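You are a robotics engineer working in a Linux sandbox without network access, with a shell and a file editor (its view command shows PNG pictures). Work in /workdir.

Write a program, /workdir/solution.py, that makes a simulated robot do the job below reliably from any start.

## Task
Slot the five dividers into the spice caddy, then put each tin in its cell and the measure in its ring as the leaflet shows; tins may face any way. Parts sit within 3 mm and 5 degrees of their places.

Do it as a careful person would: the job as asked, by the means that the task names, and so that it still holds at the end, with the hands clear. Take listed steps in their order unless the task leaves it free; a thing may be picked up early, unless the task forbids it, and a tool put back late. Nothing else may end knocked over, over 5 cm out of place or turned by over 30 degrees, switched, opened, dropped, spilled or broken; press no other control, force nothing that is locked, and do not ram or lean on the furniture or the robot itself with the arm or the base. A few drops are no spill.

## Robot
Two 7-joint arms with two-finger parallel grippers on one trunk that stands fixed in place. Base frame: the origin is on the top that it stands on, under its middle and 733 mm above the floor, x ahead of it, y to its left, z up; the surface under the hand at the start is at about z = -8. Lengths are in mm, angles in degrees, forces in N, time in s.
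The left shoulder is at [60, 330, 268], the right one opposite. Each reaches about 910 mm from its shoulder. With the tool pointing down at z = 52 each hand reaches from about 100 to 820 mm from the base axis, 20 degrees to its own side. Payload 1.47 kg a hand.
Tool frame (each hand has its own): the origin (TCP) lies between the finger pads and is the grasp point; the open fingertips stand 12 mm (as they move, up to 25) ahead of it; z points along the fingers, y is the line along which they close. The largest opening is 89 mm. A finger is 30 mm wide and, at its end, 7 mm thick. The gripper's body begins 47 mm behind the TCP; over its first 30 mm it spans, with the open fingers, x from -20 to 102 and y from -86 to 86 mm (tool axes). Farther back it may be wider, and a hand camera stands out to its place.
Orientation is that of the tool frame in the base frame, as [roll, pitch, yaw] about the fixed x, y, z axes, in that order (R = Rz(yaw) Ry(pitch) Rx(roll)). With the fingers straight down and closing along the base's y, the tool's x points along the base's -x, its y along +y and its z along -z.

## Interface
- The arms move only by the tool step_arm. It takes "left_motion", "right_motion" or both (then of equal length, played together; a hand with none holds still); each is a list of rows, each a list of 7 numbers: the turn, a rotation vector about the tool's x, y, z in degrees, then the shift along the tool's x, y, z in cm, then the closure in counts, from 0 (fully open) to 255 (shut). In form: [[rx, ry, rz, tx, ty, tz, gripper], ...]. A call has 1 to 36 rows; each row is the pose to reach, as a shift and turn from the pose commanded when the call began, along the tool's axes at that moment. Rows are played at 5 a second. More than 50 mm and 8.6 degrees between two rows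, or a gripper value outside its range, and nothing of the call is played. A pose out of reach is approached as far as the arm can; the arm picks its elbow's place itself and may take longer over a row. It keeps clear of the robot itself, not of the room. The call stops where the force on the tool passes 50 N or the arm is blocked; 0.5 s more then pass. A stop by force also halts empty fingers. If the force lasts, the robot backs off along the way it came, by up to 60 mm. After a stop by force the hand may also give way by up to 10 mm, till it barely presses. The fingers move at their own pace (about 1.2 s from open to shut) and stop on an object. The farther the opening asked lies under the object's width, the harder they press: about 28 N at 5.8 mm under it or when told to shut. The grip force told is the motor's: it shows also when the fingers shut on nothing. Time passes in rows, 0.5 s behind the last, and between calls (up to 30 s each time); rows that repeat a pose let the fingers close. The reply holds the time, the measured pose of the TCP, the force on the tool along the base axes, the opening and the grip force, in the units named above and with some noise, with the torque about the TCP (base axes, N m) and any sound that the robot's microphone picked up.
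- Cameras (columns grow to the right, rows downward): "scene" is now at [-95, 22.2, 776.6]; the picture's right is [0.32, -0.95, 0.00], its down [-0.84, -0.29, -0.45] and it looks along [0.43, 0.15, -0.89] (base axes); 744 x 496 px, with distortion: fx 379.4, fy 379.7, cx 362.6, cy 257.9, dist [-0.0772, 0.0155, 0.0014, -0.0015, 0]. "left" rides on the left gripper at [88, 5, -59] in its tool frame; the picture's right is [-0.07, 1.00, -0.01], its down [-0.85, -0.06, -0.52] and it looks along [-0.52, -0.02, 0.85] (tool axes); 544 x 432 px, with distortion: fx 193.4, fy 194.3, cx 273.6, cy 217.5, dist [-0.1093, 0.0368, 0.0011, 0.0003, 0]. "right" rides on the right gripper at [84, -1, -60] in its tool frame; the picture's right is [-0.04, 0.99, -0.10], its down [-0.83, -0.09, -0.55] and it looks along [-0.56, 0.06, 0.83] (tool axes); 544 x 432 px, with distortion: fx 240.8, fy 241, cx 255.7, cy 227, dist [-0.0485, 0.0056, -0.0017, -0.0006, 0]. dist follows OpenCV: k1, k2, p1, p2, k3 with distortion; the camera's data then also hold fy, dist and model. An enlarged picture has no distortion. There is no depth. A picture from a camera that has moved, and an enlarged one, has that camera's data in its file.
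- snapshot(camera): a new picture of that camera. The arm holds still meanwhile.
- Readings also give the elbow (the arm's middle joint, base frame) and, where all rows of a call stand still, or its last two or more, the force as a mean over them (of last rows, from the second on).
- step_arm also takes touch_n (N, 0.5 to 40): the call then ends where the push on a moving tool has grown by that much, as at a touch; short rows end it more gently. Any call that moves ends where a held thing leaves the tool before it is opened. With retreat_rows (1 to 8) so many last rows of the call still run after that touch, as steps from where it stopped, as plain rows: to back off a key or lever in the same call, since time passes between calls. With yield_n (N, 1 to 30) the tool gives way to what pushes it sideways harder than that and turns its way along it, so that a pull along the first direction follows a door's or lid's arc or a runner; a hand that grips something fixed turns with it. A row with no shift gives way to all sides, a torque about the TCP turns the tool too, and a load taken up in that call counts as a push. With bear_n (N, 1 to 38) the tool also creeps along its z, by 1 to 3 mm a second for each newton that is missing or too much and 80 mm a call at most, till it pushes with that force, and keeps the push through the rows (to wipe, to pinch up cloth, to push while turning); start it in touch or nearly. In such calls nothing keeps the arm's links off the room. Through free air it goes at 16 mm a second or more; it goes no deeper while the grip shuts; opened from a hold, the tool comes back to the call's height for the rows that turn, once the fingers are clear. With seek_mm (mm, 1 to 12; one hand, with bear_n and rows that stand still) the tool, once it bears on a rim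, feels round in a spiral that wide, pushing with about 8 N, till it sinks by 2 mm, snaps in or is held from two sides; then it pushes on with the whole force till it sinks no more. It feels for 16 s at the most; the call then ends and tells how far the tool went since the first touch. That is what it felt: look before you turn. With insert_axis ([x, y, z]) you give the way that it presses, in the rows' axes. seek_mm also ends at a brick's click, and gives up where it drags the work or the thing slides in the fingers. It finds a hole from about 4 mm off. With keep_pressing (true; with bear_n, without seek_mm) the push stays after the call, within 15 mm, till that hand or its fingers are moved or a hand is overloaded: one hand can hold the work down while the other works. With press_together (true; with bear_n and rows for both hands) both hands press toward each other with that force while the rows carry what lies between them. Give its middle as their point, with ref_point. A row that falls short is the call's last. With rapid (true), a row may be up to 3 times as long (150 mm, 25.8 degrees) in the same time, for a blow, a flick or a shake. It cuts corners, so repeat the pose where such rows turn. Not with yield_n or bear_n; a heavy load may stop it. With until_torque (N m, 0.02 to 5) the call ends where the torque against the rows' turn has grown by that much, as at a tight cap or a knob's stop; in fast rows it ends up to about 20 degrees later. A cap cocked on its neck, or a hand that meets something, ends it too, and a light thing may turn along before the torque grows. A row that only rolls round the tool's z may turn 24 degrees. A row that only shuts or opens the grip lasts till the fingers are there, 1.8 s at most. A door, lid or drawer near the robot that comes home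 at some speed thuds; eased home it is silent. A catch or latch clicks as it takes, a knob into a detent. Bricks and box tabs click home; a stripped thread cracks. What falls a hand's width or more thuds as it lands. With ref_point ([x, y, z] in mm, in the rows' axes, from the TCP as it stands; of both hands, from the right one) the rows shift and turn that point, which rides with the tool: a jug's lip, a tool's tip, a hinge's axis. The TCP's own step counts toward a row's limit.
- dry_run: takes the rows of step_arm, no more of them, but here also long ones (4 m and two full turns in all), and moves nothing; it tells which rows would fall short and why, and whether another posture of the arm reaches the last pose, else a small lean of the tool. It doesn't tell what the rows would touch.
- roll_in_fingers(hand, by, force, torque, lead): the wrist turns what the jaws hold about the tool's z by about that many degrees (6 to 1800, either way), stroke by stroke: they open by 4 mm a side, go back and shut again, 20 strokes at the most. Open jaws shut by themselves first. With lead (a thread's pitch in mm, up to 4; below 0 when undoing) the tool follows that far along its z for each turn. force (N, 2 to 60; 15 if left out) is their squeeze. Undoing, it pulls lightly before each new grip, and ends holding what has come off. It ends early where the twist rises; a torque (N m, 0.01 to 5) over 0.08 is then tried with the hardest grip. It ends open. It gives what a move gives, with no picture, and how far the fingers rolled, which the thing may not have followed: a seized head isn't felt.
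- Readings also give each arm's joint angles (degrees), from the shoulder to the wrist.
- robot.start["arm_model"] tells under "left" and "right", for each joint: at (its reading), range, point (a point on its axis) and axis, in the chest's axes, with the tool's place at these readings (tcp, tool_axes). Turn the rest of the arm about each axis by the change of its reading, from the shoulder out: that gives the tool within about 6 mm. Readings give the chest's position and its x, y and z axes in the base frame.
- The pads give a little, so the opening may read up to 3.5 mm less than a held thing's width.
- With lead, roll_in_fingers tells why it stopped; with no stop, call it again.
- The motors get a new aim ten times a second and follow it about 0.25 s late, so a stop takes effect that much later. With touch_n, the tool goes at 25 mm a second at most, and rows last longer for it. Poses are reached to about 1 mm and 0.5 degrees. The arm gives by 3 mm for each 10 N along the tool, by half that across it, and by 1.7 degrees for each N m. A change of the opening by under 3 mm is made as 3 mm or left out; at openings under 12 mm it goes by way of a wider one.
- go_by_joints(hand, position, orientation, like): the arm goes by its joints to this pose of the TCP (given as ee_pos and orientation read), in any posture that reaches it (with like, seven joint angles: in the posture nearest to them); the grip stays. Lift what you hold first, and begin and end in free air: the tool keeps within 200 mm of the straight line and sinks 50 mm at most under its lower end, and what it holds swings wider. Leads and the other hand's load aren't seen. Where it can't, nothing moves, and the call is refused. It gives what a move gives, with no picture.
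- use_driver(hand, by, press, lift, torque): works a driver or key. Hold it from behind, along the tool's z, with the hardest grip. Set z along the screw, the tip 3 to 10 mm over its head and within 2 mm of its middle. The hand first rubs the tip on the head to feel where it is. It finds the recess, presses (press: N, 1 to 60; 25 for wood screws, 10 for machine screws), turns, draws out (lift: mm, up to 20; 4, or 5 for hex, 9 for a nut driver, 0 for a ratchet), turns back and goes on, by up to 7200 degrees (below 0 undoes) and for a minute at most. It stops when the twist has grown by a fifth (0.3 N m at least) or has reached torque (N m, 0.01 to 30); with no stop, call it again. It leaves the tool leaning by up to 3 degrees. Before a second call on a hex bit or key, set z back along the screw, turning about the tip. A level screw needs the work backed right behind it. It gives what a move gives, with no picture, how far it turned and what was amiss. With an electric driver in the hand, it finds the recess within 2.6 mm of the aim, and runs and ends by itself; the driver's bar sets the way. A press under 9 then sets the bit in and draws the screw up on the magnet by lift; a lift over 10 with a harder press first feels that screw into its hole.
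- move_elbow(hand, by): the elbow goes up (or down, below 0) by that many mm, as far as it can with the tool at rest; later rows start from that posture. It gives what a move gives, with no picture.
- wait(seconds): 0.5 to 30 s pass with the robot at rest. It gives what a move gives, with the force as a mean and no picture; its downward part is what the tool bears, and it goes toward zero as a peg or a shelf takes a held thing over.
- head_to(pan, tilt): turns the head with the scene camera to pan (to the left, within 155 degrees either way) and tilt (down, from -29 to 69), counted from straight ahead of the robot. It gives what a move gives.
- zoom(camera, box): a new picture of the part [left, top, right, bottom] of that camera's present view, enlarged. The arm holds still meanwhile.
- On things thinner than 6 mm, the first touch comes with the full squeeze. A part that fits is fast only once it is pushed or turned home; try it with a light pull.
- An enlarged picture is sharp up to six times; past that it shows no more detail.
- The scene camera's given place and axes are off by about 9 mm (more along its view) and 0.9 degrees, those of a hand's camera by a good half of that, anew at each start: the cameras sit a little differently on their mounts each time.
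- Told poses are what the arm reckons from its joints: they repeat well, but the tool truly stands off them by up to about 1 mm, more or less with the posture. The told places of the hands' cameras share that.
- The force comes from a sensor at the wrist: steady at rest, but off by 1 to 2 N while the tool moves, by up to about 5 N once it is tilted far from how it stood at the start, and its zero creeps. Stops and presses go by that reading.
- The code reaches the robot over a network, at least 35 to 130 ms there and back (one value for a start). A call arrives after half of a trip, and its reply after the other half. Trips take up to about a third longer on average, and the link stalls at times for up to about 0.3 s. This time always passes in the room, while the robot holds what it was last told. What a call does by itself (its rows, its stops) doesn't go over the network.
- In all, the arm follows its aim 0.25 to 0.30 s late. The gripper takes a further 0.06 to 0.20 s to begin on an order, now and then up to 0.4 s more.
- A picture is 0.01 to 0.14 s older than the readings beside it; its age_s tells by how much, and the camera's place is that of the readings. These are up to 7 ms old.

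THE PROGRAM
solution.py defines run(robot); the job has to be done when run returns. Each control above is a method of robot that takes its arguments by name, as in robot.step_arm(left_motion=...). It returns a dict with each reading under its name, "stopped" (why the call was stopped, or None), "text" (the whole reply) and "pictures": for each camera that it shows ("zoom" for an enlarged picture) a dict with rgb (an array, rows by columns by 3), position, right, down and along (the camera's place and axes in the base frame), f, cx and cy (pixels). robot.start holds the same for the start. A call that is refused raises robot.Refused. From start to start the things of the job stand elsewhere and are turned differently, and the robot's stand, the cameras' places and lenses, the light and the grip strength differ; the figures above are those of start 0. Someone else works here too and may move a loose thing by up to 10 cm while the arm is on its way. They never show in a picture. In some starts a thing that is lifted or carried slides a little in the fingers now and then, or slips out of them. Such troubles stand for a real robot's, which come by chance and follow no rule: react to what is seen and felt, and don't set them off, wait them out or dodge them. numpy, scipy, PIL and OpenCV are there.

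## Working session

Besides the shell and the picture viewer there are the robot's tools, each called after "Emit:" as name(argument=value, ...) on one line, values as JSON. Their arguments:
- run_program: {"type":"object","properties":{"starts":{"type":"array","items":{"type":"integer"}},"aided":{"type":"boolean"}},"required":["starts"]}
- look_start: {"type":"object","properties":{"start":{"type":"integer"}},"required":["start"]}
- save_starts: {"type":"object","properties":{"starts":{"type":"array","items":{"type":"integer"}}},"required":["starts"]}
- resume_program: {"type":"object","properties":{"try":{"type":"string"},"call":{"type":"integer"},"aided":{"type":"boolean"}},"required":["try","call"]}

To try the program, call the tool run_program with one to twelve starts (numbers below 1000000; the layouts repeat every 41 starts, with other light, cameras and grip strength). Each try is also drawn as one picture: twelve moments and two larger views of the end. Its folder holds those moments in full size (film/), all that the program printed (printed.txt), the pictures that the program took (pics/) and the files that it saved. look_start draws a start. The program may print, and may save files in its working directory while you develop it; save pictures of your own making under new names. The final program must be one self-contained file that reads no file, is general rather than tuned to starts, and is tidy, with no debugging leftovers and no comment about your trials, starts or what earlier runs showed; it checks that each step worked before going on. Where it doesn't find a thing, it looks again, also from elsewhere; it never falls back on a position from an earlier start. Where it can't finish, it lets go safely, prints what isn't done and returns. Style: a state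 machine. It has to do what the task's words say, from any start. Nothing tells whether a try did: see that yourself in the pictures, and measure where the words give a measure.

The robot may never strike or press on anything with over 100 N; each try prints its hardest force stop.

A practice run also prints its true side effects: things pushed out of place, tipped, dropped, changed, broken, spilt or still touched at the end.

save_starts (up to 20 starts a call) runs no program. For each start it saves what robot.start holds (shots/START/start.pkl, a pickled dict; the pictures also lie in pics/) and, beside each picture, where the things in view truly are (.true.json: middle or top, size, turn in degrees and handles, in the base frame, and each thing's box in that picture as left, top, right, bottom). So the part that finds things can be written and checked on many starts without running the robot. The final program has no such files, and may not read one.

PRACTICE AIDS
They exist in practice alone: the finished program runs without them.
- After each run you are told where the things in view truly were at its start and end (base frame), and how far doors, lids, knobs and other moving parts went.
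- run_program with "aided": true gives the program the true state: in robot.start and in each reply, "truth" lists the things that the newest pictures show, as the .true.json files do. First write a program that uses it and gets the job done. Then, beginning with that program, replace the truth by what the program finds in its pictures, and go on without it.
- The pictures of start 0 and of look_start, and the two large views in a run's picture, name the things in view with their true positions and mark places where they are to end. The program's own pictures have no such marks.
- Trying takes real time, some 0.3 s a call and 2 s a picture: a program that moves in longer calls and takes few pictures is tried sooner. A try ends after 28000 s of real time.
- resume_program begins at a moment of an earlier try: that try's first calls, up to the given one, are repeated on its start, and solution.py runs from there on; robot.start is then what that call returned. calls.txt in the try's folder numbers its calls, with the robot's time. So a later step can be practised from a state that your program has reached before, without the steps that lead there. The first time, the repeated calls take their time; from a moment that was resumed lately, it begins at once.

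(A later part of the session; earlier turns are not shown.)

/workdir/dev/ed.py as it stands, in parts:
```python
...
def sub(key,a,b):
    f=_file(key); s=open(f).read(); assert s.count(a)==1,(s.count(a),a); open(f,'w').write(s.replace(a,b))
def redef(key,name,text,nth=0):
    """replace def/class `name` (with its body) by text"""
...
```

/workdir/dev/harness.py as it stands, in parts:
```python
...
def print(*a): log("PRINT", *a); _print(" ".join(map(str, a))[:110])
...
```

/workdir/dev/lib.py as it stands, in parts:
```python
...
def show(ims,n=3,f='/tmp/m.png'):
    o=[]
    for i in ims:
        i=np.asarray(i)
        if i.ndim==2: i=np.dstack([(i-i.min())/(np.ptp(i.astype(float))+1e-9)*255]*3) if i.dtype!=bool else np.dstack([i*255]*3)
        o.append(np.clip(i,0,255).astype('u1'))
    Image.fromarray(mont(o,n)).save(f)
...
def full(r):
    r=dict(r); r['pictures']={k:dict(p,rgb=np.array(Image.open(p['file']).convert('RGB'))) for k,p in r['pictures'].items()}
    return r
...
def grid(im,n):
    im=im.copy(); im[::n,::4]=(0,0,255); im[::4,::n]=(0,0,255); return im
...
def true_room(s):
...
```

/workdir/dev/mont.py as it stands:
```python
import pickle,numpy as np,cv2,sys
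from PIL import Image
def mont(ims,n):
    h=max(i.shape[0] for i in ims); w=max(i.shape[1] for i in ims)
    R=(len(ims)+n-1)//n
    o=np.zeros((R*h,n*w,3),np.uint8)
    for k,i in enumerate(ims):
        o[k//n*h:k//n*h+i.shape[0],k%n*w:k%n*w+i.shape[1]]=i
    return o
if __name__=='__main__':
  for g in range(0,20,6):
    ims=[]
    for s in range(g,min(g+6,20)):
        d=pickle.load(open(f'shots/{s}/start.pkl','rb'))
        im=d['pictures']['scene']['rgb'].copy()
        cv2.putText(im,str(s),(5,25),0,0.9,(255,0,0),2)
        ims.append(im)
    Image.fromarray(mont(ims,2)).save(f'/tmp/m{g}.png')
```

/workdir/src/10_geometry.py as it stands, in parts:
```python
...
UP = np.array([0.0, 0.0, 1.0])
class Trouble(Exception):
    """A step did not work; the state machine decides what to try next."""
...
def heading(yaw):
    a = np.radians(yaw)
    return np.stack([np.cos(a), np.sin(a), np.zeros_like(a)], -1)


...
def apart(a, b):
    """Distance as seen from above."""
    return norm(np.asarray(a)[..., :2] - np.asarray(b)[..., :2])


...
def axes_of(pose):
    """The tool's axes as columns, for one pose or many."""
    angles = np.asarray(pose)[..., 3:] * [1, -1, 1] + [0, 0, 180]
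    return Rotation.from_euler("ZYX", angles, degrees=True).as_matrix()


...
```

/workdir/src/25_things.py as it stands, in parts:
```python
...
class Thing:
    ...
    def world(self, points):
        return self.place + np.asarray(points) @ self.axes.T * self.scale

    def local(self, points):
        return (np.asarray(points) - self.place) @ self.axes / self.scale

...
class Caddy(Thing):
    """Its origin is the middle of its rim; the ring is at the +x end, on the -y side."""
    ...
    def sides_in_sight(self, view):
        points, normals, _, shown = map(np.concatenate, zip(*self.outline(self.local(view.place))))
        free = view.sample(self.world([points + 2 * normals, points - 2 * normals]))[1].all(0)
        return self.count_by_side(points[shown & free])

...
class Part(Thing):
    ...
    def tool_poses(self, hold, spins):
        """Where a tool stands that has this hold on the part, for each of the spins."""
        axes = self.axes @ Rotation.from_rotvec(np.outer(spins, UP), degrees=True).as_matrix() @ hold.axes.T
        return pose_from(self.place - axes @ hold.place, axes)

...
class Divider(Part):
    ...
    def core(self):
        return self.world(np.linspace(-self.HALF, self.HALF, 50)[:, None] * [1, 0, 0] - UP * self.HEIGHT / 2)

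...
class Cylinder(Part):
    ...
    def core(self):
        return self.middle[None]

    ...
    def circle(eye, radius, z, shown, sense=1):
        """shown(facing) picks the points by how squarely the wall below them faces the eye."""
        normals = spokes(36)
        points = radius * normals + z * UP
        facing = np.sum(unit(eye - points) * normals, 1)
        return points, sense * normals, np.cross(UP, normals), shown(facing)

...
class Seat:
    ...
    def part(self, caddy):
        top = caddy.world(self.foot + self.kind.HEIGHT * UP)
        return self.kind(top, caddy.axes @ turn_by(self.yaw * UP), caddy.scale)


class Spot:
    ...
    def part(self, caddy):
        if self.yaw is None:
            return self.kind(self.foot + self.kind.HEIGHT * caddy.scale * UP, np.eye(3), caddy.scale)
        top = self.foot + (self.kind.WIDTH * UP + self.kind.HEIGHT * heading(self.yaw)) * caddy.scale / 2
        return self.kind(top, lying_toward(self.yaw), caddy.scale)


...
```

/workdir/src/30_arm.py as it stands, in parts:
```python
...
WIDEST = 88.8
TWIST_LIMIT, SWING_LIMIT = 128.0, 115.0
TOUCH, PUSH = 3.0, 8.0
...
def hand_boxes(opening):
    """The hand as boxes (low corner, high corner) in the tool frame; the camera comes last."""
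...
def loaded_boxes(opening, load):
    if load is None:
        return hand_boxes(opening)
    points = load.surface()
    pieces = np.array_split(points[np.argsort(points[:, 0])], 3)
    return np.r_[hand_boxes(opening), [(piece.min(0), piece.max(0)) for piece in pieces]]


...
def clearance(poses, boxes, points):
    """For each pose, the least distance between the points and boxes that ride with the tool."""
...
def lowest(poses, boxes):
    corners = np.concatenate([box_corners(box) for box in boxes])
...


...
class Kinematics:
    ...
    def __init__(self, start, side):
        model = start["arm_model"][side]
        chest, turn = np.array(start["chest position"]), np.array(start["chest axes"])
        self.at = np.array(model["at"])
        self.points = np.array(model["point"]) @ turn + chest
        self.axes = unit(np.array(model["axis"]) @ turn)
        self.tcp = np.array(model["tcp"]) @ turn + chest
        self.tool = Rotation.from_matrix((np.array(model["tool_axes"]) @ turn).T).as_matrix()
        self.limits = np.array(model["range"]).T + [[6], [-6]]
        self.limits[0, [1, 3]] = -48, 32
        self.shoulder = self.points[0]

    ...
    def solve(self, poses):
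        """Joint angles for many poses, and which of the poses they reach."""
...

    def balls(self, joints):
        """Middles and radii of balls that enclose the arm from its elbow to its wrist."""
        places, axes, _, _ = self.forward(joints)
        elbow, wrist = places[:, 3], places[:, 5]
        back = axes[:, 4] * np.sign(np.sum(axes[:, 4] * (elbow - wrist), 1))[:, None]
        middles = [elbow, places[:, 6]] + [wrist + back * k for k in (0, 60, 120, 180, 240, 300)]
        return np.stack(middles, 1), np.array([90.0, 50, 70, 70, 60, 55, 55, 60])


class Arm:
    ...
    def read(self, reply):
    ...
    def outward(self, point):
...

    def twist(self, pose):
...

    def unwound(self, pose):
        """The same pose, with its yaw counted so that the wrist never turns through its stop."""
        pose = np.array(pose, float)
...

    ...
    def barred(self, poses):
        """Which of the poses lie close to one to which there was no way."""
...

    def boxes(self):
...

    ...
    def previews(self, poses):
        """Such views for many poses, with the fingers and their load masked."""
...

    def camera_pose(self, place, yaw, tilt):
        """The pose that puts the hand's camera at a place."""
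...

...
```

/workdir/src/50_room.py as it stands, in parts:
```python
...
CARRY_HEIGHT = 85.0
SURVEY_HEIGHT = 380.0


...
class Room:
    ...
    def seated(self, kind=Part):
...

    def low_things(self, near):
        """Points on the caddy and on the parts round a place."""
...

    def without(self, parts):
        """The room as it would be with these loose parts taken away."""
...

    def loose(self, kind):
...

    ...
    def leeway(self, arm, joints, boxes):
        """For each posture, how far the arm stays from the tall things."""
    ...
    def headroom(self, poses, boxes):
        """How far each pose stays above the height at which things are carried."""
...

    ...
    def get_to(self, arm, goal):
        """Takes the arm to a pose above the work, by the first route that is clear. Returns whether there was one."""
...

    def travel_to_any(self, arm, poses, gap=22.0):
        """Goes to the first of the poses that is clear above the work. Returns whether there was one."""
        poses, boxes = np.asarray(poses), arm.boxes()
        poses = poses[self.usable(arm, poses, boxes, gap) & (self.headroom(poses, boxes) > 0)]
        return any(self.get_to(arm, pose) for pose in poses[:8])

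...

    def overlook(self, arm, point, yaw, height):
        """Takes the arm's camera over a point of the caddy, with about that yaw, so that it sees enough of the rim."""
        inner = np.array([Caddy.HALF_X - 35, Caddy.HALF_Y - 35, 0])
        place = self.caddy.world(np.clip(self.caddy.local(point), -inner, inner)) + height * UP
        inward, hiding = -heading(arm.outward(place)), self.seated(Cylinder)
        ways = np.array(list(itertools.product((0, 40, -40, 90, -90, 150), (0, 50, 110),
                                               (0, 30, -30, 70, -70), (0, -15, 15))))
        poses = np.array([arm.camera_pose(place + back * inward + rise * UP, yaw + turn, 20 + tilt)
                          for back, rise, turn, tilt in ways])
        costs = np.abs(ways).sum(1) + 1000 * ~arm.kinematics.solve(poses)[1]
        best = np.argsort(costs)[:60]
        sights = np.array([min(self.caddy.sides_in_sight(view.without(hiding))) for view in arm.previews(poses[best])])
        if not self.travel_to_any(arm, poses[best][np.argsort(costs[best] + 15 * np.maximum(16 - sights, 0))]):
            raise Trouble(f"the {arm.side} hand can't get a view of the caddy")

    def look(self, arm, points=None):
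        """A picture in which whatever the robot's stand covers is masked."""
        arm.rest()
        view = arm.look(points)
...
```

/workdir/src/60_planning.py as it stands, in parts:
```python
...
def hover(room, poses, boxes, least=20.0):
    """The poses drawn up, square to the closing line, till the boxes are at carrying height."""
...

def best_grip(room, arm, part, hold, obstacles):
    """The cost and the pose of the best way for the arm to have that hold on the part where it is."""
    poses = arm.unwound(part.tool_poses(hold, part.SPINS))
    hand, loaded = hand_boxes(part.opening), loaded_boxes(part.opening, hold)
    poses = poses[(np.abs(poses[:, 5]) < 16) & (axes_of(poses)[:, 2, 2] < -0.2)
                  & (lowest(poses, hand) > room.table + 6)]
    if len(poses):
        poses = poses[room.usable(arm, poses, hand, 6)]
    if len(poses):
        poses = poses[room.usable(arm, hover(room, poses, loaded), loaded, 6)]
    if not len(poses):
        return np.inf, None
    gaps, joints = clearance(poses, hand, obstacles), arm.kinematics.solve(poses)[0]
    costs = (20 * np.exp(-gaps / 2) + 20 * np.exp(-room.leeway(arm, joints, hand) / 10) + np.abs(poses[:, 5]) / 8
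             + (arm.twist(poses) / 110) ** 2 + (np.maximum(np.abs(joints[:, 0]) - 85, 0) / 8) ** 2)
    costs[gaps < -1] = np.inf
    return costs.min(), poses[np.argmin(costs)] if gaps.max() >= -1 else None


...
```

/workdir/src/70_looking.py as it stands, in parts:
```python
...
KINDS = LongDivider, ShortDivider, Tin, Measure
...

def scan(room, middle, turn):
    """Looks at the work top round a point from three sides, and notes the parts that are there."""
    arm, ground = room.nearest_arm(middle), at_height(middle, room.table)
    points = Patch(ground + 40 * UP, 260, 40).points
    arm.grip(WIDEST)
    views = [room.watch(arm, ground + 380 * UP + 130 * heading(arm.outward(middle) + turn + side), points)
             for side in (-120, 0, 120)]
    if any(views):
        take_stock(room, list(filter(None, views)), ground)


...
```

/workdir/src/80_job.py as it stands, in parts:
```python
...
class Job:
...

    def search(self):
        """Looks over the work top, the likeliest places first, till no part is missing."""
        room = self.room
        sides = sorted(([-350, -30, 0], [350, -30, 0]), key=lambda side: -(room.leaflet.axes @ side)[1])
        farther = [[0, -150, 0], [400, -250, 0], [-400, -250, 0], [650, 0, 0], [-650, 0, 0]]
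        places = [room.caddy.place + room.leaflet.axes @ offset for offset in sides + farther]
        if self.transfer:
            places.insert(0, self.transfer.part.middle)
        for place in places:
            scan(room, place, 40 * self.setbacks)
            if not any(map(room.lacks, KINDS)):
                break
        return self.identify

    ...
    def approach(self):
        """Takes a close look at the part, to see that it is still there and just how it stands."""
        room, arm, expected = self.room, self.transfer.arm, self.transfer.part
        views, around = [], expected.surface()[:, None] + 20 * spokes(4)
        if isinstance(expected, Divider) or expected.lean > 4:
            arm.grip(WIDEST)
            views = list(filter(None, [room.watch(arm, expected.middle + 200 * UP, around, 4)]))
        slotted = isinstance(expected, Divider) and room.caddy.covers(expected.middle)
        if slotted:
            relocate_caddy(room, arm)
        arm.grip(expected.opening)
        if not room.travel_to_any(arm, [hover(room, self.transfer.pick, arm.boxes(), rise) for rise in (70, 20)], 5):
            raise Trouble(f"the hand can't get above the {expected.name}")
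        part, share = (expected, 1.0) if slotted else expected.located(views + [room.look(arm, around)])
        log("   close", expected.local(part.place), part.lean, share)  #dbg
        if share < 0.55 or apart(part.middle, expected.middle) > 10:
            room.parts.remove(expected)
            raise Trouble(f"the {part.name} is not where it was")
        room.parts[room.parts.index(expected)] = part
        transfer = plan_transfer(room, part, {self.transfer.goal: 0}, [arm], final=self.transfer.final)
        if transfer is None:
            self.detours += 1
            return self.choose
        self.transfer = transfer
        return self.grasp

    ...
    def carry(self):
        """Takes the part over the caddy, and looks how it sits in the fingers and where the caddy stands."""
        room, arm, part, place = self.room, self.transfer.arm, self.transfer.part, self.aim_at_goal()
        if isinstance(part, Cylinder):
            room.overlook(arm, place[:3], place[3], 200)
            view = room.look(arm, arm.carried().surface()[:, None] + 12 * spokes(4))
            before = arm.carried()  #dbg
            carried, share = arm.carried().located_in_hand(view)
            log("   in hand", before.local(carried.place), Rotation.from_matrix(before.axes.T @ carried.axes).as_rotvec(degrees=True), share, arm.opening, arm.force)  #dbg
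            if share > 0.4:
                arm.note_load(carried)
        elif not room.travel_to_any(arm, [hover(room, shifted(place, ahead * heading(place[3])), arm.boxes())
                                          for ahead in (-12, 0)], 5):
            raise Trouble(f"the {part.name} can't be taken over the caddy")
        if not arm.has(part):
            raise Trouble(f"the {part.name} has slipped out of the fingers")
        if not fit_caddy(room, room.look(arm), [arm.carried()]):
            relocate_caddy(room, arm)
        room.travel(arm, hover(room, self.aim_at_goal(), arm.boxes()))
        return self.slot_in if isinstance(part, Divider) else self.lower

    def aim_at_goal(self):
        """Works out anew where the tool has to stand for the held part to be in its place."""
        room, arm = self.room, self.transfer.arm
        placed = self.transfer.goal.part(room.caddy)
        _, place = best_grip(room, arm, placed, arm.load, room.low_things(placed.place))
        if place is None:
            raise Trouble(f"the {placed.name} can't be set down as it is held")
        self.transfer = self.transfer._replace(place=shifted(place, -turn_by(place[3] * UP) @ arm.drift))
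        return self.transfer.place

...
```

```bash
cd /workdir && cat src/40_finding.py && cat dev/harness.py dev/build.py dev/ed.py && cat dev/lib.py
```

```text
# ---------------------------------------------------------------- finding things

def blend(views, points, measure):
    """The mean over the views of measure(colours) at a grid of points, and how many views saw each."""
    total, count = 0.0, 0.0
    for view in views:
        colours, seen = view.sample(points)
        seen = cv2.erode(seen.astype(np.float32), np.ones((5, 5), np.uint8))
        total, count = total + measure(colours).T * seen.T, count + seen.T
    return (total / np.maximum(count, 1)).T, count.T


def texture(colours):
    """The fine detail, evened out in strength, and its square."""
    light = lightness(colours)
    detail = blur(light, 1.0) - blur(light, 4.0)
    detail /= np.sqrt(blur(detail * detail, 5.0) + 1e-3)
    return np.dstack([detail, detail * detail])


def find_table(views, middle):
    """The height at which the views agree best on what lies below."""
    def agreement(z):
        mean, count = blend(views, Patch(at_height(middle, z), (450, 750), 6).points, texture)
        return np.sum(count * mean[..., 0] ** 2 - mean[..., 1])

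    return max(np.arange(-300.0, 100.0, 6), key=agreement)


def woodiness(colours):
    """Lightness, counted only where the colour is warm."""
    red, blue = colours[..., 0], colours[..., 2]
    return colours[..., :2].mean(-1) / 100 * np.clip((red - blue) / (red + blue + 10) / 0.2, 0, 1)


def line_mean(image, yaw, length):
    """The mean of the image along a line of that length, in pixels, through each pixel."""
    half = int(length / 2) + 2
    rows, columns = np.mgrid[-half:half + 1, -half:half + 1]
    x, y, _ = heading(yaw)
    kernel = np.maximum(1 - np.abs(columns * y - rows * x), 0) * (np.abs(columns * x + rows * y) <= length / 2)
    return cv2.filter2D(image, -1, kernel / kernel.sum(), borderType=cv2.BORDER_CONSTANT)


def find_caddy(views, middle, half, scale=None):
    """The wooden rim at the middle's height that stands out best on all four sides.

    While its scale is unknown, the caddy is still empty and is known by its wooden floor too.
    """
    patch = Patch(middle, half, 4)
    wood = blend(views, patch.points, woodiness)[0]
    rim, floor, gap = wood, 1.0, 10
    if scale is None:
        rim, gap, scale = cv2.dilate(wood, np.ones((4, 4))), 20, 1.0
        floor = np.minimum(ndimage.minimum_filter(wood, 25) / 0.6, 1)
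    best = (-np.inf, None)
    for yaw in np.arange(0.0, 180.0, 3):
        sides = []
        for turn, reach, length in zip(range(0, 360, 90), [Caddy.HALF_X, Caddy.HALF_Y] * 2, [180, 235] * 2):
            outward = heading(yaw + turn)[:2] / patch.step
            outside = slide(wood, *(gap * outward))
            fall = np.tanh(8 * (rim - outside) / (rim + outside + 0.3))
            sides.append(slide(line_mean(fall, yaw + turn + 90, length / patch.step), *((reach * scale - 4) * outward)))
        _, score, _, pixel = cv2.minMaxLoc((np.min(sides, 0) + np.mean(sides, 0)) * floor)
        if score > best[0]:
            best = score, Caddy(patch.at(*pixel), turn_by(UP * yaw), scale)
    return best[1]


def with_ring_placed(caddy, views):
    """The caddy, or the caddy turned half round, whichever has a ring where it belongs."""
    def ring_contrast(candidate):
        circles = candidate.world(Caddy.RING + np.array([17.5, 24.5])[:, None, None] * spokes(40))
        circles = circles[:, candidate.local(circles[1])[:, 0] > Caddy.HALF_X + 12]
        total = 0.0
        for view in views:
            colours, seen = view.sample(circles)
            total += np.sum(np.tanh(-5 * np.diff(warm_lightness(colours), axis=0)) * seen.all(0))
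        log("ring", total)  #dbg
        return total

    return max(caddy, caddy.put(caddy.place, caddy.axes @ turn_by(UP * 180)), key=ring_contrast)


def paleness(colours):
    return np.sqrt(colours.min(-1))


def find_leaflet(views, caddy, table):
    """The pale sheet with the two dark pictures in its lowest row that faces the caddy."""
    pattern = np.zeros((24, 48), np.float32)
    pattern[:22, 3:45] = 1
    pattern[14:21, 20:28] = pattern[15:21, 33:41] = 0
    pattern = blur(pattern, 1.0)

    def match(yaw, distance):
        leaflet = Leaflet(at_height(caddy.place, table) + distance * heading(yaw + 90), turn_by(UP * yaw), 1.0)
        patch, facing = leaflet.sheet((0, 95), (520, 120), 10), [v for v in views if leaflet.faces(v)]
        if not facing:
            return -1.0, yaw, distance, None
        image = blend(facing, patch.points, paleness)[0][:24]
        _, score, _, (column, _) = cv2.minMaxLoc(cv2.matchTemplate(image, pattern, cv2.TM_CCOEFF_NORMED))
        return score, yaw, distance, leaflet.put(patch.at(column + 23.5, 21.5), leaflet.axes)

    best = max(match(yaw, distance) for yaw in range(0, 360, 10) for distance in range(110, 400, 20))
    best = max(match(best[1] + a, best[2] + b) for a in range(-8, 9, 2) for b in range(-20, 21, 5))
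    log("leaflet", best[:3])  #dbg
    return best[3] if best[0] > 0.5 else None


def edge_directions(colours):
    """The directions of colour steps, with their angles doubled so that opposite ones add up."""
    tones = blur(log_colour(colours), 0.7)
    steps = np.gradient(tones, axis=1) + 1j * np.gradient(tones, axis=0)
    field = np.sum(steps * steps, -1) / (np.sum(np.abs(steps) ** 2, -1) + 0.004)
    return np.dstack([field.real, field.imag])


def circle_scores(views, patch):
    """How well a circle with a radius of eleven grid steps fits round each point of the patch."""
    rows, columns = np.mgrid[-13:14, -13:14]
    band = np.maximum(1 - np.abs(np.hypot(rows, columns) - 11), 0)
    kernel = band / band.sum() * np.exp(2j * np.arctan2(rows, columns))
    field = blend(views, patch.points, edge_directions)[0]
    return cv2.filter2D(field[..., 0], -1, kernel.real) + cv2.filter2D(field[..., 1], -1, kernel.imag)


def standing_guesses(kind, views, ground, half, scale):
    """Cylinders under the level circles that their tops would show, the clearest first."""
    found = []
    for rise in (3, 13, 30):
        patch = Patch(ground + (kind.HEIGHT * scale + rise) * UP, half, kind.WIDTH * scale / 22)
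        scores = circle_scores(views, patch) - rise / 500
        found += [(score, patch.at(column, row)) for score, column, row in peaks(scores, 8, 0.38)]
    return [[kind(place, np.eye(3), scale)] for _, place in sorted(found, key=lambda item: -item[0])]


def lying_guesses(kind, views, ground, half, scale):
    """For each blot in the colour of a cylinder's wall, the ways in which one might lie there."""
    patch = Patch(ground + (0.8 * kind.WIDTH + 2) * UP, half, 2)
    wall = blend(views, patch.points, kind.wall_tone)[0]
    middles = [patch.at(column, row) - 0.3 * kind.WIDTH * UP
               for _, column, row in peaks(blur(wall, 4) - blur(wall, 14), 8, 0.12)]
    turns = [lying_toward(yaw) for yaw in range(0, 360, 20)]
    return [[kind(middle + axes[:, 2] * kind.WALL_DEPTH * scale, axes, scale) for axes in turns] for middle in middles]


def divider_guesses(family, views, ground, half, scale):
    """Dividers on edge under the wooden ridges in sight, the clearest first."""
    patch = Patch(ground + (family.HEIGHT * scale + 3) * UP, half, 2)
    wood = blend(views, patch.points, woodiness)[0]
    yaws, kinds = np.arange(0.0, 180.0, 1.5), (LongDivider, ShortDivider)
    best, choice = np.zeros(wood.shape, np.float32), np.zeros((*wood.shape, 2), int)
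    for i, yaw in enumerate(yaws):
        beside = np.maximum(*(slide(wood, *(s * 5.5 * heading(yaw + 90)[:2])) for s in (1, -1)))
        ridge = np.clip(5 * (wood - beside) / (wood + beside + 0.6), -0.2, 1) + np.minimum(wood, 2) / 5 - 0.6
        for j, kind in enumerate(kinds):
            score = line_mean(ridge, yaw, kind.HALF * scale) * kind.HALF / 100
            choice[score > best] = i, j
            best = np.maximum(best, score)
    return [[kinds[choice[row, column, 1]](patch.at(column, row), turn_by(UP * yaws[choice[row, column, 0]]), scale)]
            for _, column, row in peaks(best, 5, 0.25)]


def confirmed(guesses, views, known, plausible, limit=40):
    """The parts whose outlines the pictures bear out. Each entry of guesses lists ways for one part to lie."""
    def fresh(part):
        return plausible(part) and not any(part.overlaps(other) for other in known + found)

    found = []
    for ways in itertools.islice((ways for ways in guesses if fresh(ways[0])), limit):
        if len(ways) > 3:
            ways = sorted(ways, key=lambda way: -sum(way.edges_in(view, 3)[1].found.sum() for view in views))[:3]
        part, share = max((way.located(views) for way in ways), key=lambda fit: fit[1])
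        if share > 0.5: log("   found", part.name, part.middle, part.lean, share, fresh(part))  #dbg
        if share > 0.66 and fresh(part):
            found.append(part)
    return found


def read_plan(view, leaflet):
    """The colours of the lids in the leaflet's picture from above, in the order of the caddy's cells.

    Returns None unless each of them is seen.
    """
    patch = leaflet.sheet((125, 50), (85, 65), 0.68)
    scores = cv2.dilate(circle_scores([view], patch), np.ones((3, 3)))
    flip = np.array([1, -1])

    def grid(size):
        each = [slide(scores, *(cell[:2] * flip * size)) for cell in Caddy.CELLS]
        _, score, _, middle = cv2.minMaxLoc((np.mean(each, 0) + np.min(each, 0)) / 2)
        return score, size, middle

    score, size, middle = max(map(grid, np.arange(0.44, 0.56, 0.005)))
    log("plan", score, size, middle)  #dbg
    if score < 0.62:
        return None

    def colour(spot):
        disc = middle + (spot + np.r_[6 * spokes(8), 12 * spokes(16)])[:, :2] * flip * size
        return np.median(view.sample(patch.at(*disc.T))[0], 0)

    colours, seen = view.sample(patch.points)
    paper = np.percentile(colours[seen], 85, 0)
    sense = min((1, -1), key=lambda s: colour(s * Caddy.RING).sum())
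    return np.array([colour(sense * cell) for cell in Caddy.CELLS]) * 255 / paper


def match_colours(seen, printed):
    """Pairs seen colours with printed ones. Returns the pairs of indices."""
    def traits(colours):
        tones = log_colour(np.array(colours))
        hues = tones - tones.mean(1, keepdims=True)
        return np.c_[hues / np.sqrt(norm(hues)[:, None] + 0.15), 0.6 * tones.max(1)]

    return list(zip(*linear_sum_assignment(norm(traits(seen)[:, None] - traits(printed)) ** 2)))




# ---- development harness
import pickle as _pickle, os as _os, sys as _sys, traceback as _tb, io as _io, zlib as _zlib, base64 as _b64
np.set_printoptions(precision=2, suppress=True, linewidth=220)
_LOG = open("log.txt", "w", buffering=1); _N = [0, 0.0]; _ST = open("states.pkl", "wb"); _print = print
def log(*a):
    _print(f"[{_N[0]} {_N[1]:.0f}s]", *[round(float(x), 2) if isinstance(x, (float, np.floating)) else x for x in a], file=_LOG)
def print(*a): log("PRINT", *a); _print(" ".join(map(str, a))[:110])
class _P(_pickle.Pickler):
    def persistent_id(s, o):
        if isinstance(o, type) and globals().get(o.__name__) is o: return ("c", o.__name__)
        if isinstance(o, _Recorder): return ("r", 0)
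        if isinstance(o, np.ndarray) and o.dtype == np.float32 and o.size > 1e5: return ("z", o.shape)
class _U(_pickle.Unpickler):
    def persistent_load(s, p): return globals()[p[1]] if p[0] == "c" else s.robot if p[0] == "r" else np.zeros(p[1], np.float32)
def _enter(job, state):
    global _RESUME
    if _RESUME:
        u = _U(_io.BytesIO(_zlib.decompress(_b64.b85decode(_RESUME[2])))); u.robot = job.robot; old = u.load()
        for new, o in zip([job.room] + job.room.arms, [old["room"]] + old["room"].arms): o.__dict__ = {**new.__dict__, **o.__dict__}
        job.__dict__.update(old); _N[0] = _RESUME[0]; state = getattr(job, _RESUME[1]); _RESUME = None
        open("first.txt", "w").write(str(_N[0]))
    b = _io.BytesIO(); _P(b).dump(job.__dict__); _pickle.dump((_N[0], state.__name__, _zlib.compress(b.getvalue())), _ST); _ST.flush()
    log(state.__name__)
    return state
class _Recorder:
    def __init__(s, robot):
        s._r = robot; s.start = robot.start; s.Refused = robot.Refused; s._f = open("rec.pkl", "wb"); s._dump("start", {}, robot.start)
    def _dump(s, name, kw, r):
        if isinstance(r, dict):
            r = dict(r); r["pictures"] = {k: {a: (b if a != "rgb" else 0) for a, b in p.items()} for k, p in r.get("pictures", {}).items()}
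        _pickle.dump((name, kw, r), s._f); s._f.flush()
    def __getattr__(s, name):
        f = getattr(s._r, name)
        def call(**kw):
            try: r = f(**kw)
            except s.Refused as e:
                s._dump(name, kw, str(e)); log("REFUSED", name, e); raise
            _N[0] += 1; _N[1] = r.get("t", _N[1]); s._dump(name, kw, r); s.last = r
            for k in r:
                if "sound" in k or "hear" in k: log("  SOUND", k, r[k])
            return r
        return call
_run = run
def run(robot):
    t0 = _os.times()
    try:
        if _RESUME:
            job = Job.__new__(Job); job.robot = _Recorder(robot)
            try: job.__init__(job.robot)
            except Exception: job.room = Room.__new__(Room); job.room.arms = []
            job.run()
        else: _run(_Recorder(robot))
    except Exception:
        log(_tb.format_exc()); _print("CRASH", _tb.format_exc()[-300:])
    t1 = _os.times(); log("real", t1.elapsed - t0.elapsed, "cpu", t1.user - t0.user)
# build.py [final] [run:call] [extra.py ...]
import glob,sys,pickle,base64
s=''.join(open(f).read() for f in sorted(glob.glob('/workdir/src/*.py')))
if 'final' in sys.argv: s=''.join(l for l in s.splitlines(True) if '#dbg' not in l).rstrip()+'\n'
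else:
    blob=None
    for a in sys.argv[1:]:
        if ':' in a:
            run,call=a.split(':'); f=open(f'/workdir/runs/{run}/states.pkl','rb')
            while True:
                try: n,name,b=pickle.load(f)
                except EOFError: break
                if n==int(call) and blob is None: blob=(n,name,base64.b85encode(b).decode()); print('resume at',n,name,len(b))
            assert blob
        else: s+=open(a).read()
    s+=f'\n_RESUME={blob!r}\n'+open('/workdir/dev/harness.py').read()
compile(s,'solution.py','exec')
open('/workdir/solution.py','w').write(s); print(len(s.splitlines()),'lines')
"""helpers for editing the sources"""
import re,glob
def _file(key): return glob.glob(f'/workdir/src/{key}*.py')[0]
def sub(key,a,b):
    f=_file(key); s=open(f).read(); assert s.count(a)==1,(s.count(a),a); open(f,'w').write(s.replace(a,b))
def redef(key,name,text,nth=0):
    """replace def/class `name` (with its body) by text"""
    f=_file(key); L=open(f).read().split('\n')
    i=[k for k,l in enumerate(L) if re.match(rf'\s*(def|class) {name}\b',l)][nth]
    ind=len(L[i])-len(L[i].lstrip()); j=i+1
    while j<len(L) and (not L[j].strip() or len(L[j])-len(L[j].lstrip())>ind): j+=1
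    while not L[j-1].strip(): j-=1
    if text.strip(): L[i:j]=text.strip('\n').split('\n')
    else: del L[i-1:j+(ind==0)]
    open(f,'w').write('\n'.join(L))
import sys,glob,json,pickle,os,time
sys.path.insert(0,'/workdir/dev')
from mont import mont
from PIL import Image
for _f in sorted(glob.glob('/workdir/src/*.py')): exec(compile(open(_f).read(),_f,'exec'))
np.set_printoptions(precision=2,suppress=True,linewidth=200)
def log(*a): print(*a)
def loadpic(f):
    d=json.load(open(f[:-4]+'.json')); d['rgb']=np.array(Image.open(f).convert('RGB')); return d
def show(ims,n=3,f='/tmp/m.png'):
    o=[]
    for i in ims:
        i=np.asarray(i)
        if i.ndim==2: i=np.dstack([(i-i.min())/(np.ptp(i.astype(float))+1e-9)*255]*3) if i.dtype!=bool else np.dstack([i*255]*3)
        o.append(np.clip(i,0,255).astype('u1'))
    Image.fromarray(mont(o,n)).save(f)
def draw(view,pts,im=None,col=(255,0,0),sc=1,r=0):
    if im is None:
        im=cv2.resize(view.rgb*(0.6+0.4*view.free[...,None]),None,fx=sc,fy=sc,interpolation=cv2.INTER_CUBIC).clip(0,255).astype('u1')
    for p in view.project(np.reshape(pts,(-1,3))):
        p=(p+.5)*sc-.5
        if np.abs(p).max()<1e4: cv2.circle(im,(int(round(p[0])),int(round(p[1]))),r,col,-1)
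    return im
def label(im,t,pos=(3,14),col=(255,0,0),s=.5):
    im=np.ascontiguousarray(np.clip(im,0,255).astype('u1')); cv2.putText(im,str(t),(int(pos[0]),int(pos[1])),0,s,col,1); return im
def record(run):
    """list of (name,kw,reply) with rgb file names filled in"""
    run=run if '/' in run else '/workdir/runs/'+run
    f=open(run+'/rec.pkl','rb'); R=[]
    while True:
        try: R.append(pickle.load(f))
        except EOFError: break
    files=sorted(glob.glob(run+'/pics/*.png'),key=lambda x:int(os.path.basename(x).split('_')[0]))
    by={}
    for x in files: by.setdefault(os.path.basename(x)[:-4].split('_')[1],[]).append(x)
    need={}
    for n,kw,r in R:
        if isinstance(r,dict):
            for k,p in r['pictures'].items(): need.setdefault(k,[]).append(p)
    for k in need:
        if len(need[k])!=len(by.get(k,[])): print('pic count',k,len(need[k]),len(by.get(k,[])))
        for p,x in zip(need[k][::-1],by.get(k,[])[::-1]): p['file']=x
    return R
def full(r):
    r=dict(r); r['pictures']={k:dict(p,rgb=np.array(Image.open(p['file']).convert('RGB'))) for k,p in r['pictures'].items()}
    return r
def truth(s):
    th={}
    for k in (s%41,s%41+41):
      for c in ['scene','left','right']:
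        f=f'/workdir/shots/{k}/pics/000_{c}.true.json'
        if os.path.exists(f):
            for t in json.load(open(f))['things']:
                if not any(u['name']==t['name'] and apart(u['centre'],t['centre'])<5 for u in th.values()): th[len(th)]=t
    return list(th.values())
class Fake:
    class Refused(Exception): pass
def views_of(run,mounts=None):
    """arms and the hand views of a recorded run; each view has .side .pose .call .opening"""
    R=record(run); r=Fake(); r.start=full(R[0][2]); V=[]; f=f'/workdir/runs/{run}/first.txt'; n=int(open(f).read()) if os.path.exists(f) else 0
    arms={a.side:a for a in state(run,n,r).room.arms} if n else {s:Arm(r,s) for s in('left','right')}
    for name,kw,rep in R[1:]:
        if not isinstance(rep,dict): continue
        n+=1
        for s,a in arms.items():
            if s+'_ee_pos' in rep: a.read(rep)
        if name in('snapshot','zoom') and kw['camera'] in arms:
            a=arms[kw['camera']]; V.append(Lazy(a,rep,n,name))
    return arms,V
class Lazy:
    def __init__(s,a,rep,n,name): s.arm=a; s.side=a.side; s.pose=a.pose.copy(); s.opening=a.opening; s.rep=rep; s.call=n; s.name=name
    def __call__(s):
        a=s.arm; p=list(full(s.rep)['pictures'].values())[0]; a.pose,a.opening=s.pose,s.opening
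        a.robot.snapshot=lambda camera:{'pictures':{camera:p}}
        v=a.look(); v.call=s.call; v.side=s.side; v.pose=s.pose; return v
def true_caddy(s):
    t=[t for t in truth(s) if t['name'].startswith('bamboo')][0]; k=t['size'][0]/300
    return at_height(t['centre']-20*k*heading(t['yaw']),t['foot_top_z'][1]),t['yaw'],k,t['foot_top_z'][0]
S7=[1,3,4,8,10,13,16,22,28,29,30,37]
import re
def calibrated(run,key='calibrated'):
    arms,L=views_of(run); cad={}
    for l in open(f'/workdir/runs/{run}/log.txt'):
        if '] '+key in l:
            side=l.split()[3]; n=[float(x) for x in re.findall(r'-?\d+\.?\d*',l.split(side)[1])]
            arms[side].mount=np.array(n[-6:]); cad[side]=Caddy(n[1:4],turn_by(UP*n[4]),n[5]/100)
    return arms,{l.call:l for l in L},cad
def grid(im,n):
    im=im.copy(); im[::n,::4]=(0,0,255); im[::4,::n]=(0,0,255); return im
def ray(v,px):
    K=np.array([[v.focal[0],0,v.centre[0]],[0,v.focal[1],v.centre[1]],[0,0,1]])
    u=cv2.undistortPoints(np.array([[px]],float),K,v.distortion)[0,0]; return unit(v.axes@np.r_[u,1])
def tri(*a):
    A=np.zeros((3,3));b=np.zeros(3)
    for v,px in a: d=ray(v,px); M=np.eye(3)-np.outer(d,d); A+=M; b+=M@v.place
    return np.linalg.solve(A,b)
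NAMES='caraway cayenne cinnamon fennel garlic juniper nigella oregano paprika poppy sumac turmeric'.split()
def true_room(s):
    r=Fake(); r.start=pickle.load(open(f'/workdir/shots/{s}/start.pkl','rb')); room=Room(r)
    p,yaw,k,tz=true_caddy(s); room.caddy=Caddy(p,turn_by(UP*yaw),k)
    f=f'/workdir/dev/leaf{s}.pkl'
    if not os.path.exists(f):
        V=[View(r.start['pictures']['scene'])]+[a.lens for a in room.arms]
        L=find_leaflet(V,room.caddy,tz); pickle.dump(L and (L.place,L.axes),open(f,'wb'))
    L=pickle.load(open(f,'rb')); room.leaflet=L and Leaflet(*L,1.0); sg=1 if tz>-90 else -1
    if not L or abs(wrap(room.leaflet.yaw+90*sg))>16: room.leaflet=Leaflet(at_height(p+[190*sg,0,0],tz),turn_by(-90*sg*UP),1.0)
    for t in truth(s):
        kind=Tin if t['name'].endswith(' tin') else LongDivider if 'long' in t['name'] else ShortDivider if 'short' in t['name'] else Measure if 'measure' in t['name'] else None
        if kind:
            ax=turn_by(UP*t['yaw'])@turn_by([0,t['tilt'],0]); q=kind(t['centre']+ax[:,2]*kind.HEIGHT*k/2,ax,k); q.true=t['name']; room.parts.append(q)
    room.seats=list_seats(NAMES)
    return room

import io,zlib
class _U(pickle.Unpickler):
    def persistent_load(s,p): return globals()[p[1]] if p[0]=='c' else s.robot if p[0]=='r' else np.zeros(p[1],np.float32)
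def states(run):
    f=open(f'/workdir/runs/{run}/states.pkl','rb'); S=[]
    while True:
        try: S.append(pickle.load(f))
        except EOFError: return S
def state(run,call,robot=None):
    """the job as it was when it last entered a state at or before that call"""
    n,name,b=[s for s in states(run) if s[0]<=call][-1]
    u=_U(io.BytesIO(zlib.decompress(b))); u.robot=robot or Fake(); job=Job.__new__(Job); job.__dict__.update(u.load()); job.entered=(n,name); return job
_VC={}
def view_at(run,call):
    """job and calibrated view of the picture taken at that call"""
    if run not in _VC: _VC[run]={l.call:l for l in views_of(run)[1]}
    l=_VC[run][call]; job=state(run,call-1); arm=[a for a in job.room.arms if a.side==l.side][0]; l.arm=arm
    return job,arm,l()
def outline_on(v,things,sc=1,cols=((255,0,0),(0,255,0),(0,80,255))):
    im=None
    for t,c in zip(things,itertools.cycle(cols)):
        p,_,_,sh=map(np.concatenate,zip(*t.outline(t.local(v.place)))); im=draw(v,t.world(p[sh]),im,c,sc,1)
    return im
Transfer.__new__.__defaults__=(True,)
```

```bash
cd /workdir && cat > /tmp/dist.py <<'E'
exec(open('/workdir/dev/lib.py').read())
def log(*a): pass
im=np.full((500,1400,3),255,'u1')
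for s in range(41):
    try: r=true_room(s)
    except Exception as e: print(s,e); continue
    L=r.leaflet; 
    def px(p): q=(p-r.caddy.place)@L.axes; return (int(700+q[0]),int(250-q[1]))
    for p in r.parts:
        c=(255,0,0) if isinstance(p,Tin) else (0,160,0) if isinstance(p,Divider) else (0,0,255)
        for q in p.core()[::7]: cv2.circle(im,px(q),2,c,-1)
    cv2.circle(im,px(L.place),4,(0,0,0),-1)
cv2.circle(im,(700,250),6,(255,0,255),-1)
show([grid(im,100)],1)
print(r.arms[0].kinematics.limits)
E
python3 /tmp/dist.py; cat dev/sum.sh dev/l.sh
```

```text
[[-169.  -48. -169.   32. -169.  -89. -169.]
 [ 169.  112.  169.  175.  169.  172.  169.]]
#!/bin/bash
# sum.sh 021 : what was unusual in each run
for d in /workdir/runs/$1*; do r=$(basename $d); echo "== $r $(tail -1 $d/log.txt | cut -c1-60)"; /workdir/dev/l.sh $r "TROUBLE|REFUSED|NO ROUTE|put back|POSTURE|FELL|swing stopped|left the tool|PLAN.*False|jiggled|sought|Traceback|SOUND" ${2:-120} | head -${3:-14}; done
#!/bin/bash
# l.sh run pattern [width] [from] [to]
grep -E "$2" /workdir/runs/$1/log.txt | sed -E 's/ +/ /g; s/\[ /[/g; s/ \]/]/g; s/np\.int64//g; s/^\[([0-9]+) [0-9]+s\]/\1/; s/True/T/g; s/False/F/g; s/([0-9]{2}\.[0-9])[0-9]/\1/g; s/\b0\.([0-9])/.\1/g' | awk -v a=${4:-0} -v b=${5:-99999} '$1+0>=a && $1+0<=b' | cut -c1-${3:-150}
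```

View /tmp/m.png

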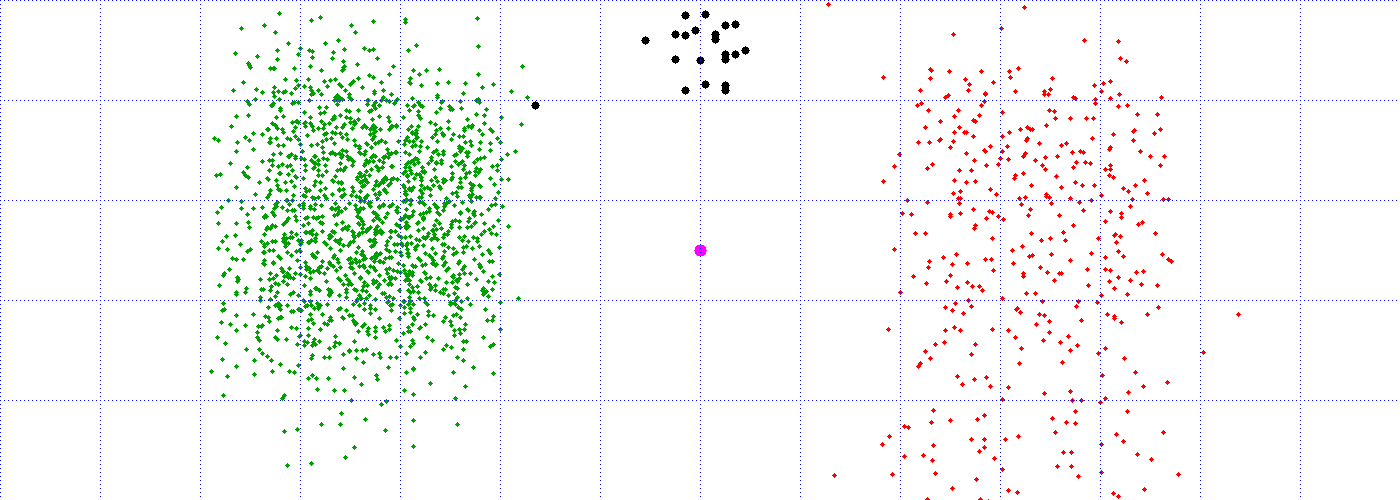

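```bash
cd /workdir && cat > /tmp/e.py <<'E'
exec(open('/workdir/dev/ed.py').read())
# 1 reach hysteresis
sub('30','TWIST_LIMIT, SWING_LIMIT = 128.0, 115.0','TWIST_LIMIT, SWING_LIMIT = 132.0, 119.0')
sub('30','''+ [[6], [-6]]
        self.limits[0, [1, 3]] = -48, 32''','''+ [[2], [-2]]
        self.limits[0, [1, 3]] = -52, 28''')
sub('30','''    def balls(self, joints):''','''    def spare(self, joints):
        """By how much each posture stays within the range in which the arm works well."""
        return np.c_[joints - self.limits[0], self.limits[1] - joints,
                     [SWING_LIMIT, TWIST_LIMIT] - np.abs(joints[:, [0, 6]])].min(1)

    def balls(self, joints):''')
redef('50','usable','''
    def usable(self, arm, poses, boxes, gap=AMPLE):
        """Which of the poses the arm can take with that much leeway, and with some play in its joints."""
        joints, good = arm.kinematics.solve(poses)
        good &= (arm.kinematics.spare(joints) > min(gap, SNUG) * 2 / 3) & ~arm.barred(poses)
        if good.any():
            good[good] = self.leeway(arm, joints[good], boxes) > gap
        return good

    def clear(self, arm, poses, gap=AMPLE):
        """Which of the poses are usable and lie above the work."""
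        return self.usable(arm, poses, arm.boxes(), gap) & (self.headroom(poses, arm.boxes()) > 0)
''')
redef('50','travel_to_any','''
    def travel_to_any(self, arm, poses, gap=AMPLE):
        """Goes to the first of the poses that is clear. Returns whether there was one."""
        poses = np.asarray(poses).reshape(-1, 6)
        return len(poses) > 0 and any(self.get_to(arm, pose) for pose in poses[self.clear(arm, poses, gap)][:8])
''')
sub('50','SURVEY_HEIGHT = 380.0','SURVEY_HEIGHT = 380.0\nAMPLE, SNUG, TIGHT = 22.0, 6.0, 1.0')
redef('50','overlook','''
    def overlook(self, arm, point, yaw, height):
        """Takes the arm's camera over a point of the caddy, with about that yaw, so that it sees enough of the rim."""
        inner = np.array([Caddy.HALF_X - 35, Caddy.HALF_Y - 35, 0])
        place = self.caddy.world(np.clip(self.caddy.local(point), -inner, inner)) + height * UP
        inward, hiding = -heading(arm.outward(place)), self.seated(Cylinder)
        ways = itertools.product((0, 40, -40, 90, -90, 150, 220), (0, 50, 110, -40, 180),
                                 (0, 30, -30, 70, -70, 120, -120), (0, -15, 15, 30))
        for ways in np.array_split(sorted(ways, key=lambda way: np.abs(way).sum()), [80, 250]):
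            poses = np.array([arm.camera_pose(place + back * inward + rise * UP, yaw + turn, 20 + tilt)
                              for back, rise, turn, tilt in ways])
            best = np.flatnonzero(self.clear(arm, poses))[:60]
            sights = [min(16, *self.caddy.sides_in_sight(view.without(hiding))) for view in arm.previews(poses[best])]
            costs = np.abs(ways[best]).sum(1) - 15 * np.array(sights)
            if (len(ways) > 250 or max(sights, default=0) > 11) and self.travel_to_any(arm, poses[best][np.argsort(costs)]):
                return
        raise Trouble(f"the {arm.side} hand can't get a view of the caddy")
''')
redef('60','best_grip','''
def best_grip(room, arm, part, hold, obstacles, gap=SNUG):
    """The cost and the pose of the best way for the arm to have that hold on the part where it is.

    Plans ask for a wider gap than is needed to carry them out, as things never stand quite where they were seen.
    """
    poses = arm.unwound(part.tool_poses(hold, part.SPINS))
    hand, loaded = hand_boxes(part.opening), loaded_boxes(part.opening, hold)
    poses = poses[(np.abs(poses[:, 5]) < 22 - gap) & (axes_of(poses)[:, 2, 2] < -gap / 30)
                  & (lowest(poses, hand) > room.table + gap)]
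    if len(poses):
        poses = poses[room.usable(arm, poses, hand, gap)]
    if len(poses):
        poses = poses[room.usable(arm, hover(room, poses, loaded), loaded, gap)]
    if not len(poses):
        return np.inf, None
    gaps, joints = clearance(poses, hand, obstacles), arm.kinematics.solve(poses)[0]
    costs = (20 * np.exp(-gaps / 2) + 20 * np.exp(-room.leeway(arm, joints, hand) / 10) + np.abs(poses[:, 5]) / 8
             + (arm.twist(poses) / 110) ** 2 + (np.maximum(np.abs(joints[:, 0]) - 85, 0) / 8) ** 2)
    costs[gaps < gap / 3 - 3] = np.inf
    return costs.min(), poses[np.argmin(costs)] if costs.min() < np.inf else None
''')
sub('80','for rise in (70, 20)], 5):','for rise in (70, 20)], SNUG - 1):')
sub('80','for ahead in (-12, 0)], 5):','for ahead in (-12, 0)], TIGHT):')
sub('80','''        _, place = best_grip(room, arm, placed, arm.load, room.low_things(placed.place))''','''        _, place = best_grip(room, arm, placed, arm.load, room.low_things(placed.place), TIGHT)''')
sub('80','''best_grip(room, arm, placed, arm.load, room.low_things(placed.place))
            if pose''','''best_grip(room, arm, placed, arm.load, room.low_things(placed.place), TIGHT)
            if pose''')
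# 4 search
redef('80','search','''
    def search(self):
        """Looks over the work top, twice if need be, till no part is missing."""
        room, last = self.room, [self.transfer.part.middle] if self.transfer else []
        for turn in (0, 60):
            for place in itertools.chain(last, places_to_search(room)):
                scan(room, place, turn + 40 * self.setbacks)
                if not any(map(room.lacks, KINDS)):
                    return self.identify
        return self.identify
''')
sub('70','''def scan(room, middle, turn):''','''def places_to_search(room):
    """Points of the work top: first on both sides of the caddy, then next to the parts of which some are lacking."""
    def around(*offsets):
        return [room.caddy.place + room.leaflet.axes @ [x, y, 0] for x, y in offsets]

    yield from sorted(around((-340, -10), (340, -10)), key=lambda place: -place[1])
    fellows = [part.middle for kind in filter(room.lacks, KINDS) for part in room.loose(kind)] or [room.caddy.place]
    yield from sorted(around((-340, 170), (340, 170), (-360, -240), (360, -240), (0, -120), (-650, 0), (650, 0)),
                      key=lambda place: apart(place, np.mean(fellows, 0)))


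def scan(room, middle, turn):''')
E
python3 /tmp/e.py; dev/l.sh 021_start37 "TROUBLE|put back|PLAN|stopped" 170 | head -20; python3 dev/v.py 2>&1 | head -3; cat dev/v.py
```

```text
49 stopped right stopped in row 7 (right hand): the force on the tool changed by as much as was asked; the commanded pose now lies on the row's line, as far along as t [6
77 stopped left stopped in row 7 (left hand): the force on the tool changed by as much as was asked; the commanded pose now lies on the row's line, as far along as th [62
148 PLAN long divider long divider 2 right 1.81 T [686.2 -564.8 -144.4 6.89 -.25 -0.] [661.7 -58.2 -138.8 10.0 0. -0.]
180 stopped right stopped in row 8 (right hand): the force on the tool changed by as much as was asked; the commanded pose now lies on the row's line, as far along as t [
185 stopped right stopped in row 8 (right hand): the force on the tool changed by as much as was asked; the commanded pose now lies on the row's line, as far along as t [
187 PLAN long divider long divider 1 right .84 T [679.7 -517.7 -143.0 17.9 -.1 -0.] [674.5 -118.2 -134.8 10.4 0. -0.]
217 stopped right stopped in row 5 (right hand): the force on the tool changed by as much as was asked; the commanded pose now lies on the row's line, as far along as t [
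222 stopped right stopped in row 7 (right hand): the force on the tool changed by as much as was asked; the commanded pose now lies on the row's line, as far along as t [
224 PLAN short divider short divider 1 right 9.3 T [606.1 -387.0 -131.6 2.2 11.9 -0.] [742.4 -144.1 -124.9 100.3 12. -0.]
241 TROUBLE the short divider can't be set down as it is held
251 stopped right stopped in row 14 (right hand): the force on the tool changed by as much as was asked; the commanded pose now lies on the row's line, as far along as [6
251 put back [.16 .1 .15 .18 .37 0.] T
253 PLAN short divider short divider 1 right 9.3 T [605.8 -386.4 -131.3 2.22 12.0 -0.] [742.4 -143.4 -123.9 100.4 12. -0.]
270 TROUBLE the short divider can't be set down as it is held
280 stopped right stopped in row 9 (right hand): the force on the tool changed by as much as was asked; the commanded pose now lies on the row's line, as far along as t [
280 put back [.87 .12 9.01 -.1 .37 0.] T
282 PLAN short divider short divider 1 right 9.3 T [605.9 -385.9 -131.4 2.2 12.0 -0.] [742.2 -143.4 -123.9 100.4 12. -0.]
290 TROUBLE the short divider is not where it was
371 PLAN short divider short divider 3 right 33.1 F [731.2 -416.8 -142.4 7.08 -.12 -0.] [596.9 -36.4 -134.7 100.4 0. -0.]
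398 stopped right stopped in row 5 (right hand): the force on the tool changed by as much as was asked; the commanded pose now lies on the row's line, as far along as t [
Traceback (most recent call last):
  File "/workdir/dev/v.py", line 3, in <module>
    n=int(sys.argv[1]); sc=float(sys.argv[2]); ims=[]
# python3 dev/v.py ncols scale run:call,call,... ...
exec(open('/workdir/dev/lib.py').read())
n=int(sys.argv[1]); sc=float(sys.argv[2]); ims=[]
for a in sys.argv[3:]:
    run,calls=a.split(':'); arms,L=views_of(run)
    for c in calls.split(','):
        lo,hi=(list(map(int,c.split('-')))*2)[:2]
        for l in L:
            if lo<=l.call<=hi:
                v=l(); im=cv2.resize(v.rgb,None,fx=sc,fy=sc,interpolation=cv2.INTER_AREA if sc<1 else cv2.INTER_CUBIC); ims.append(label(im,f'{run[4:]} {l.call}'))
show(ims,n)
```

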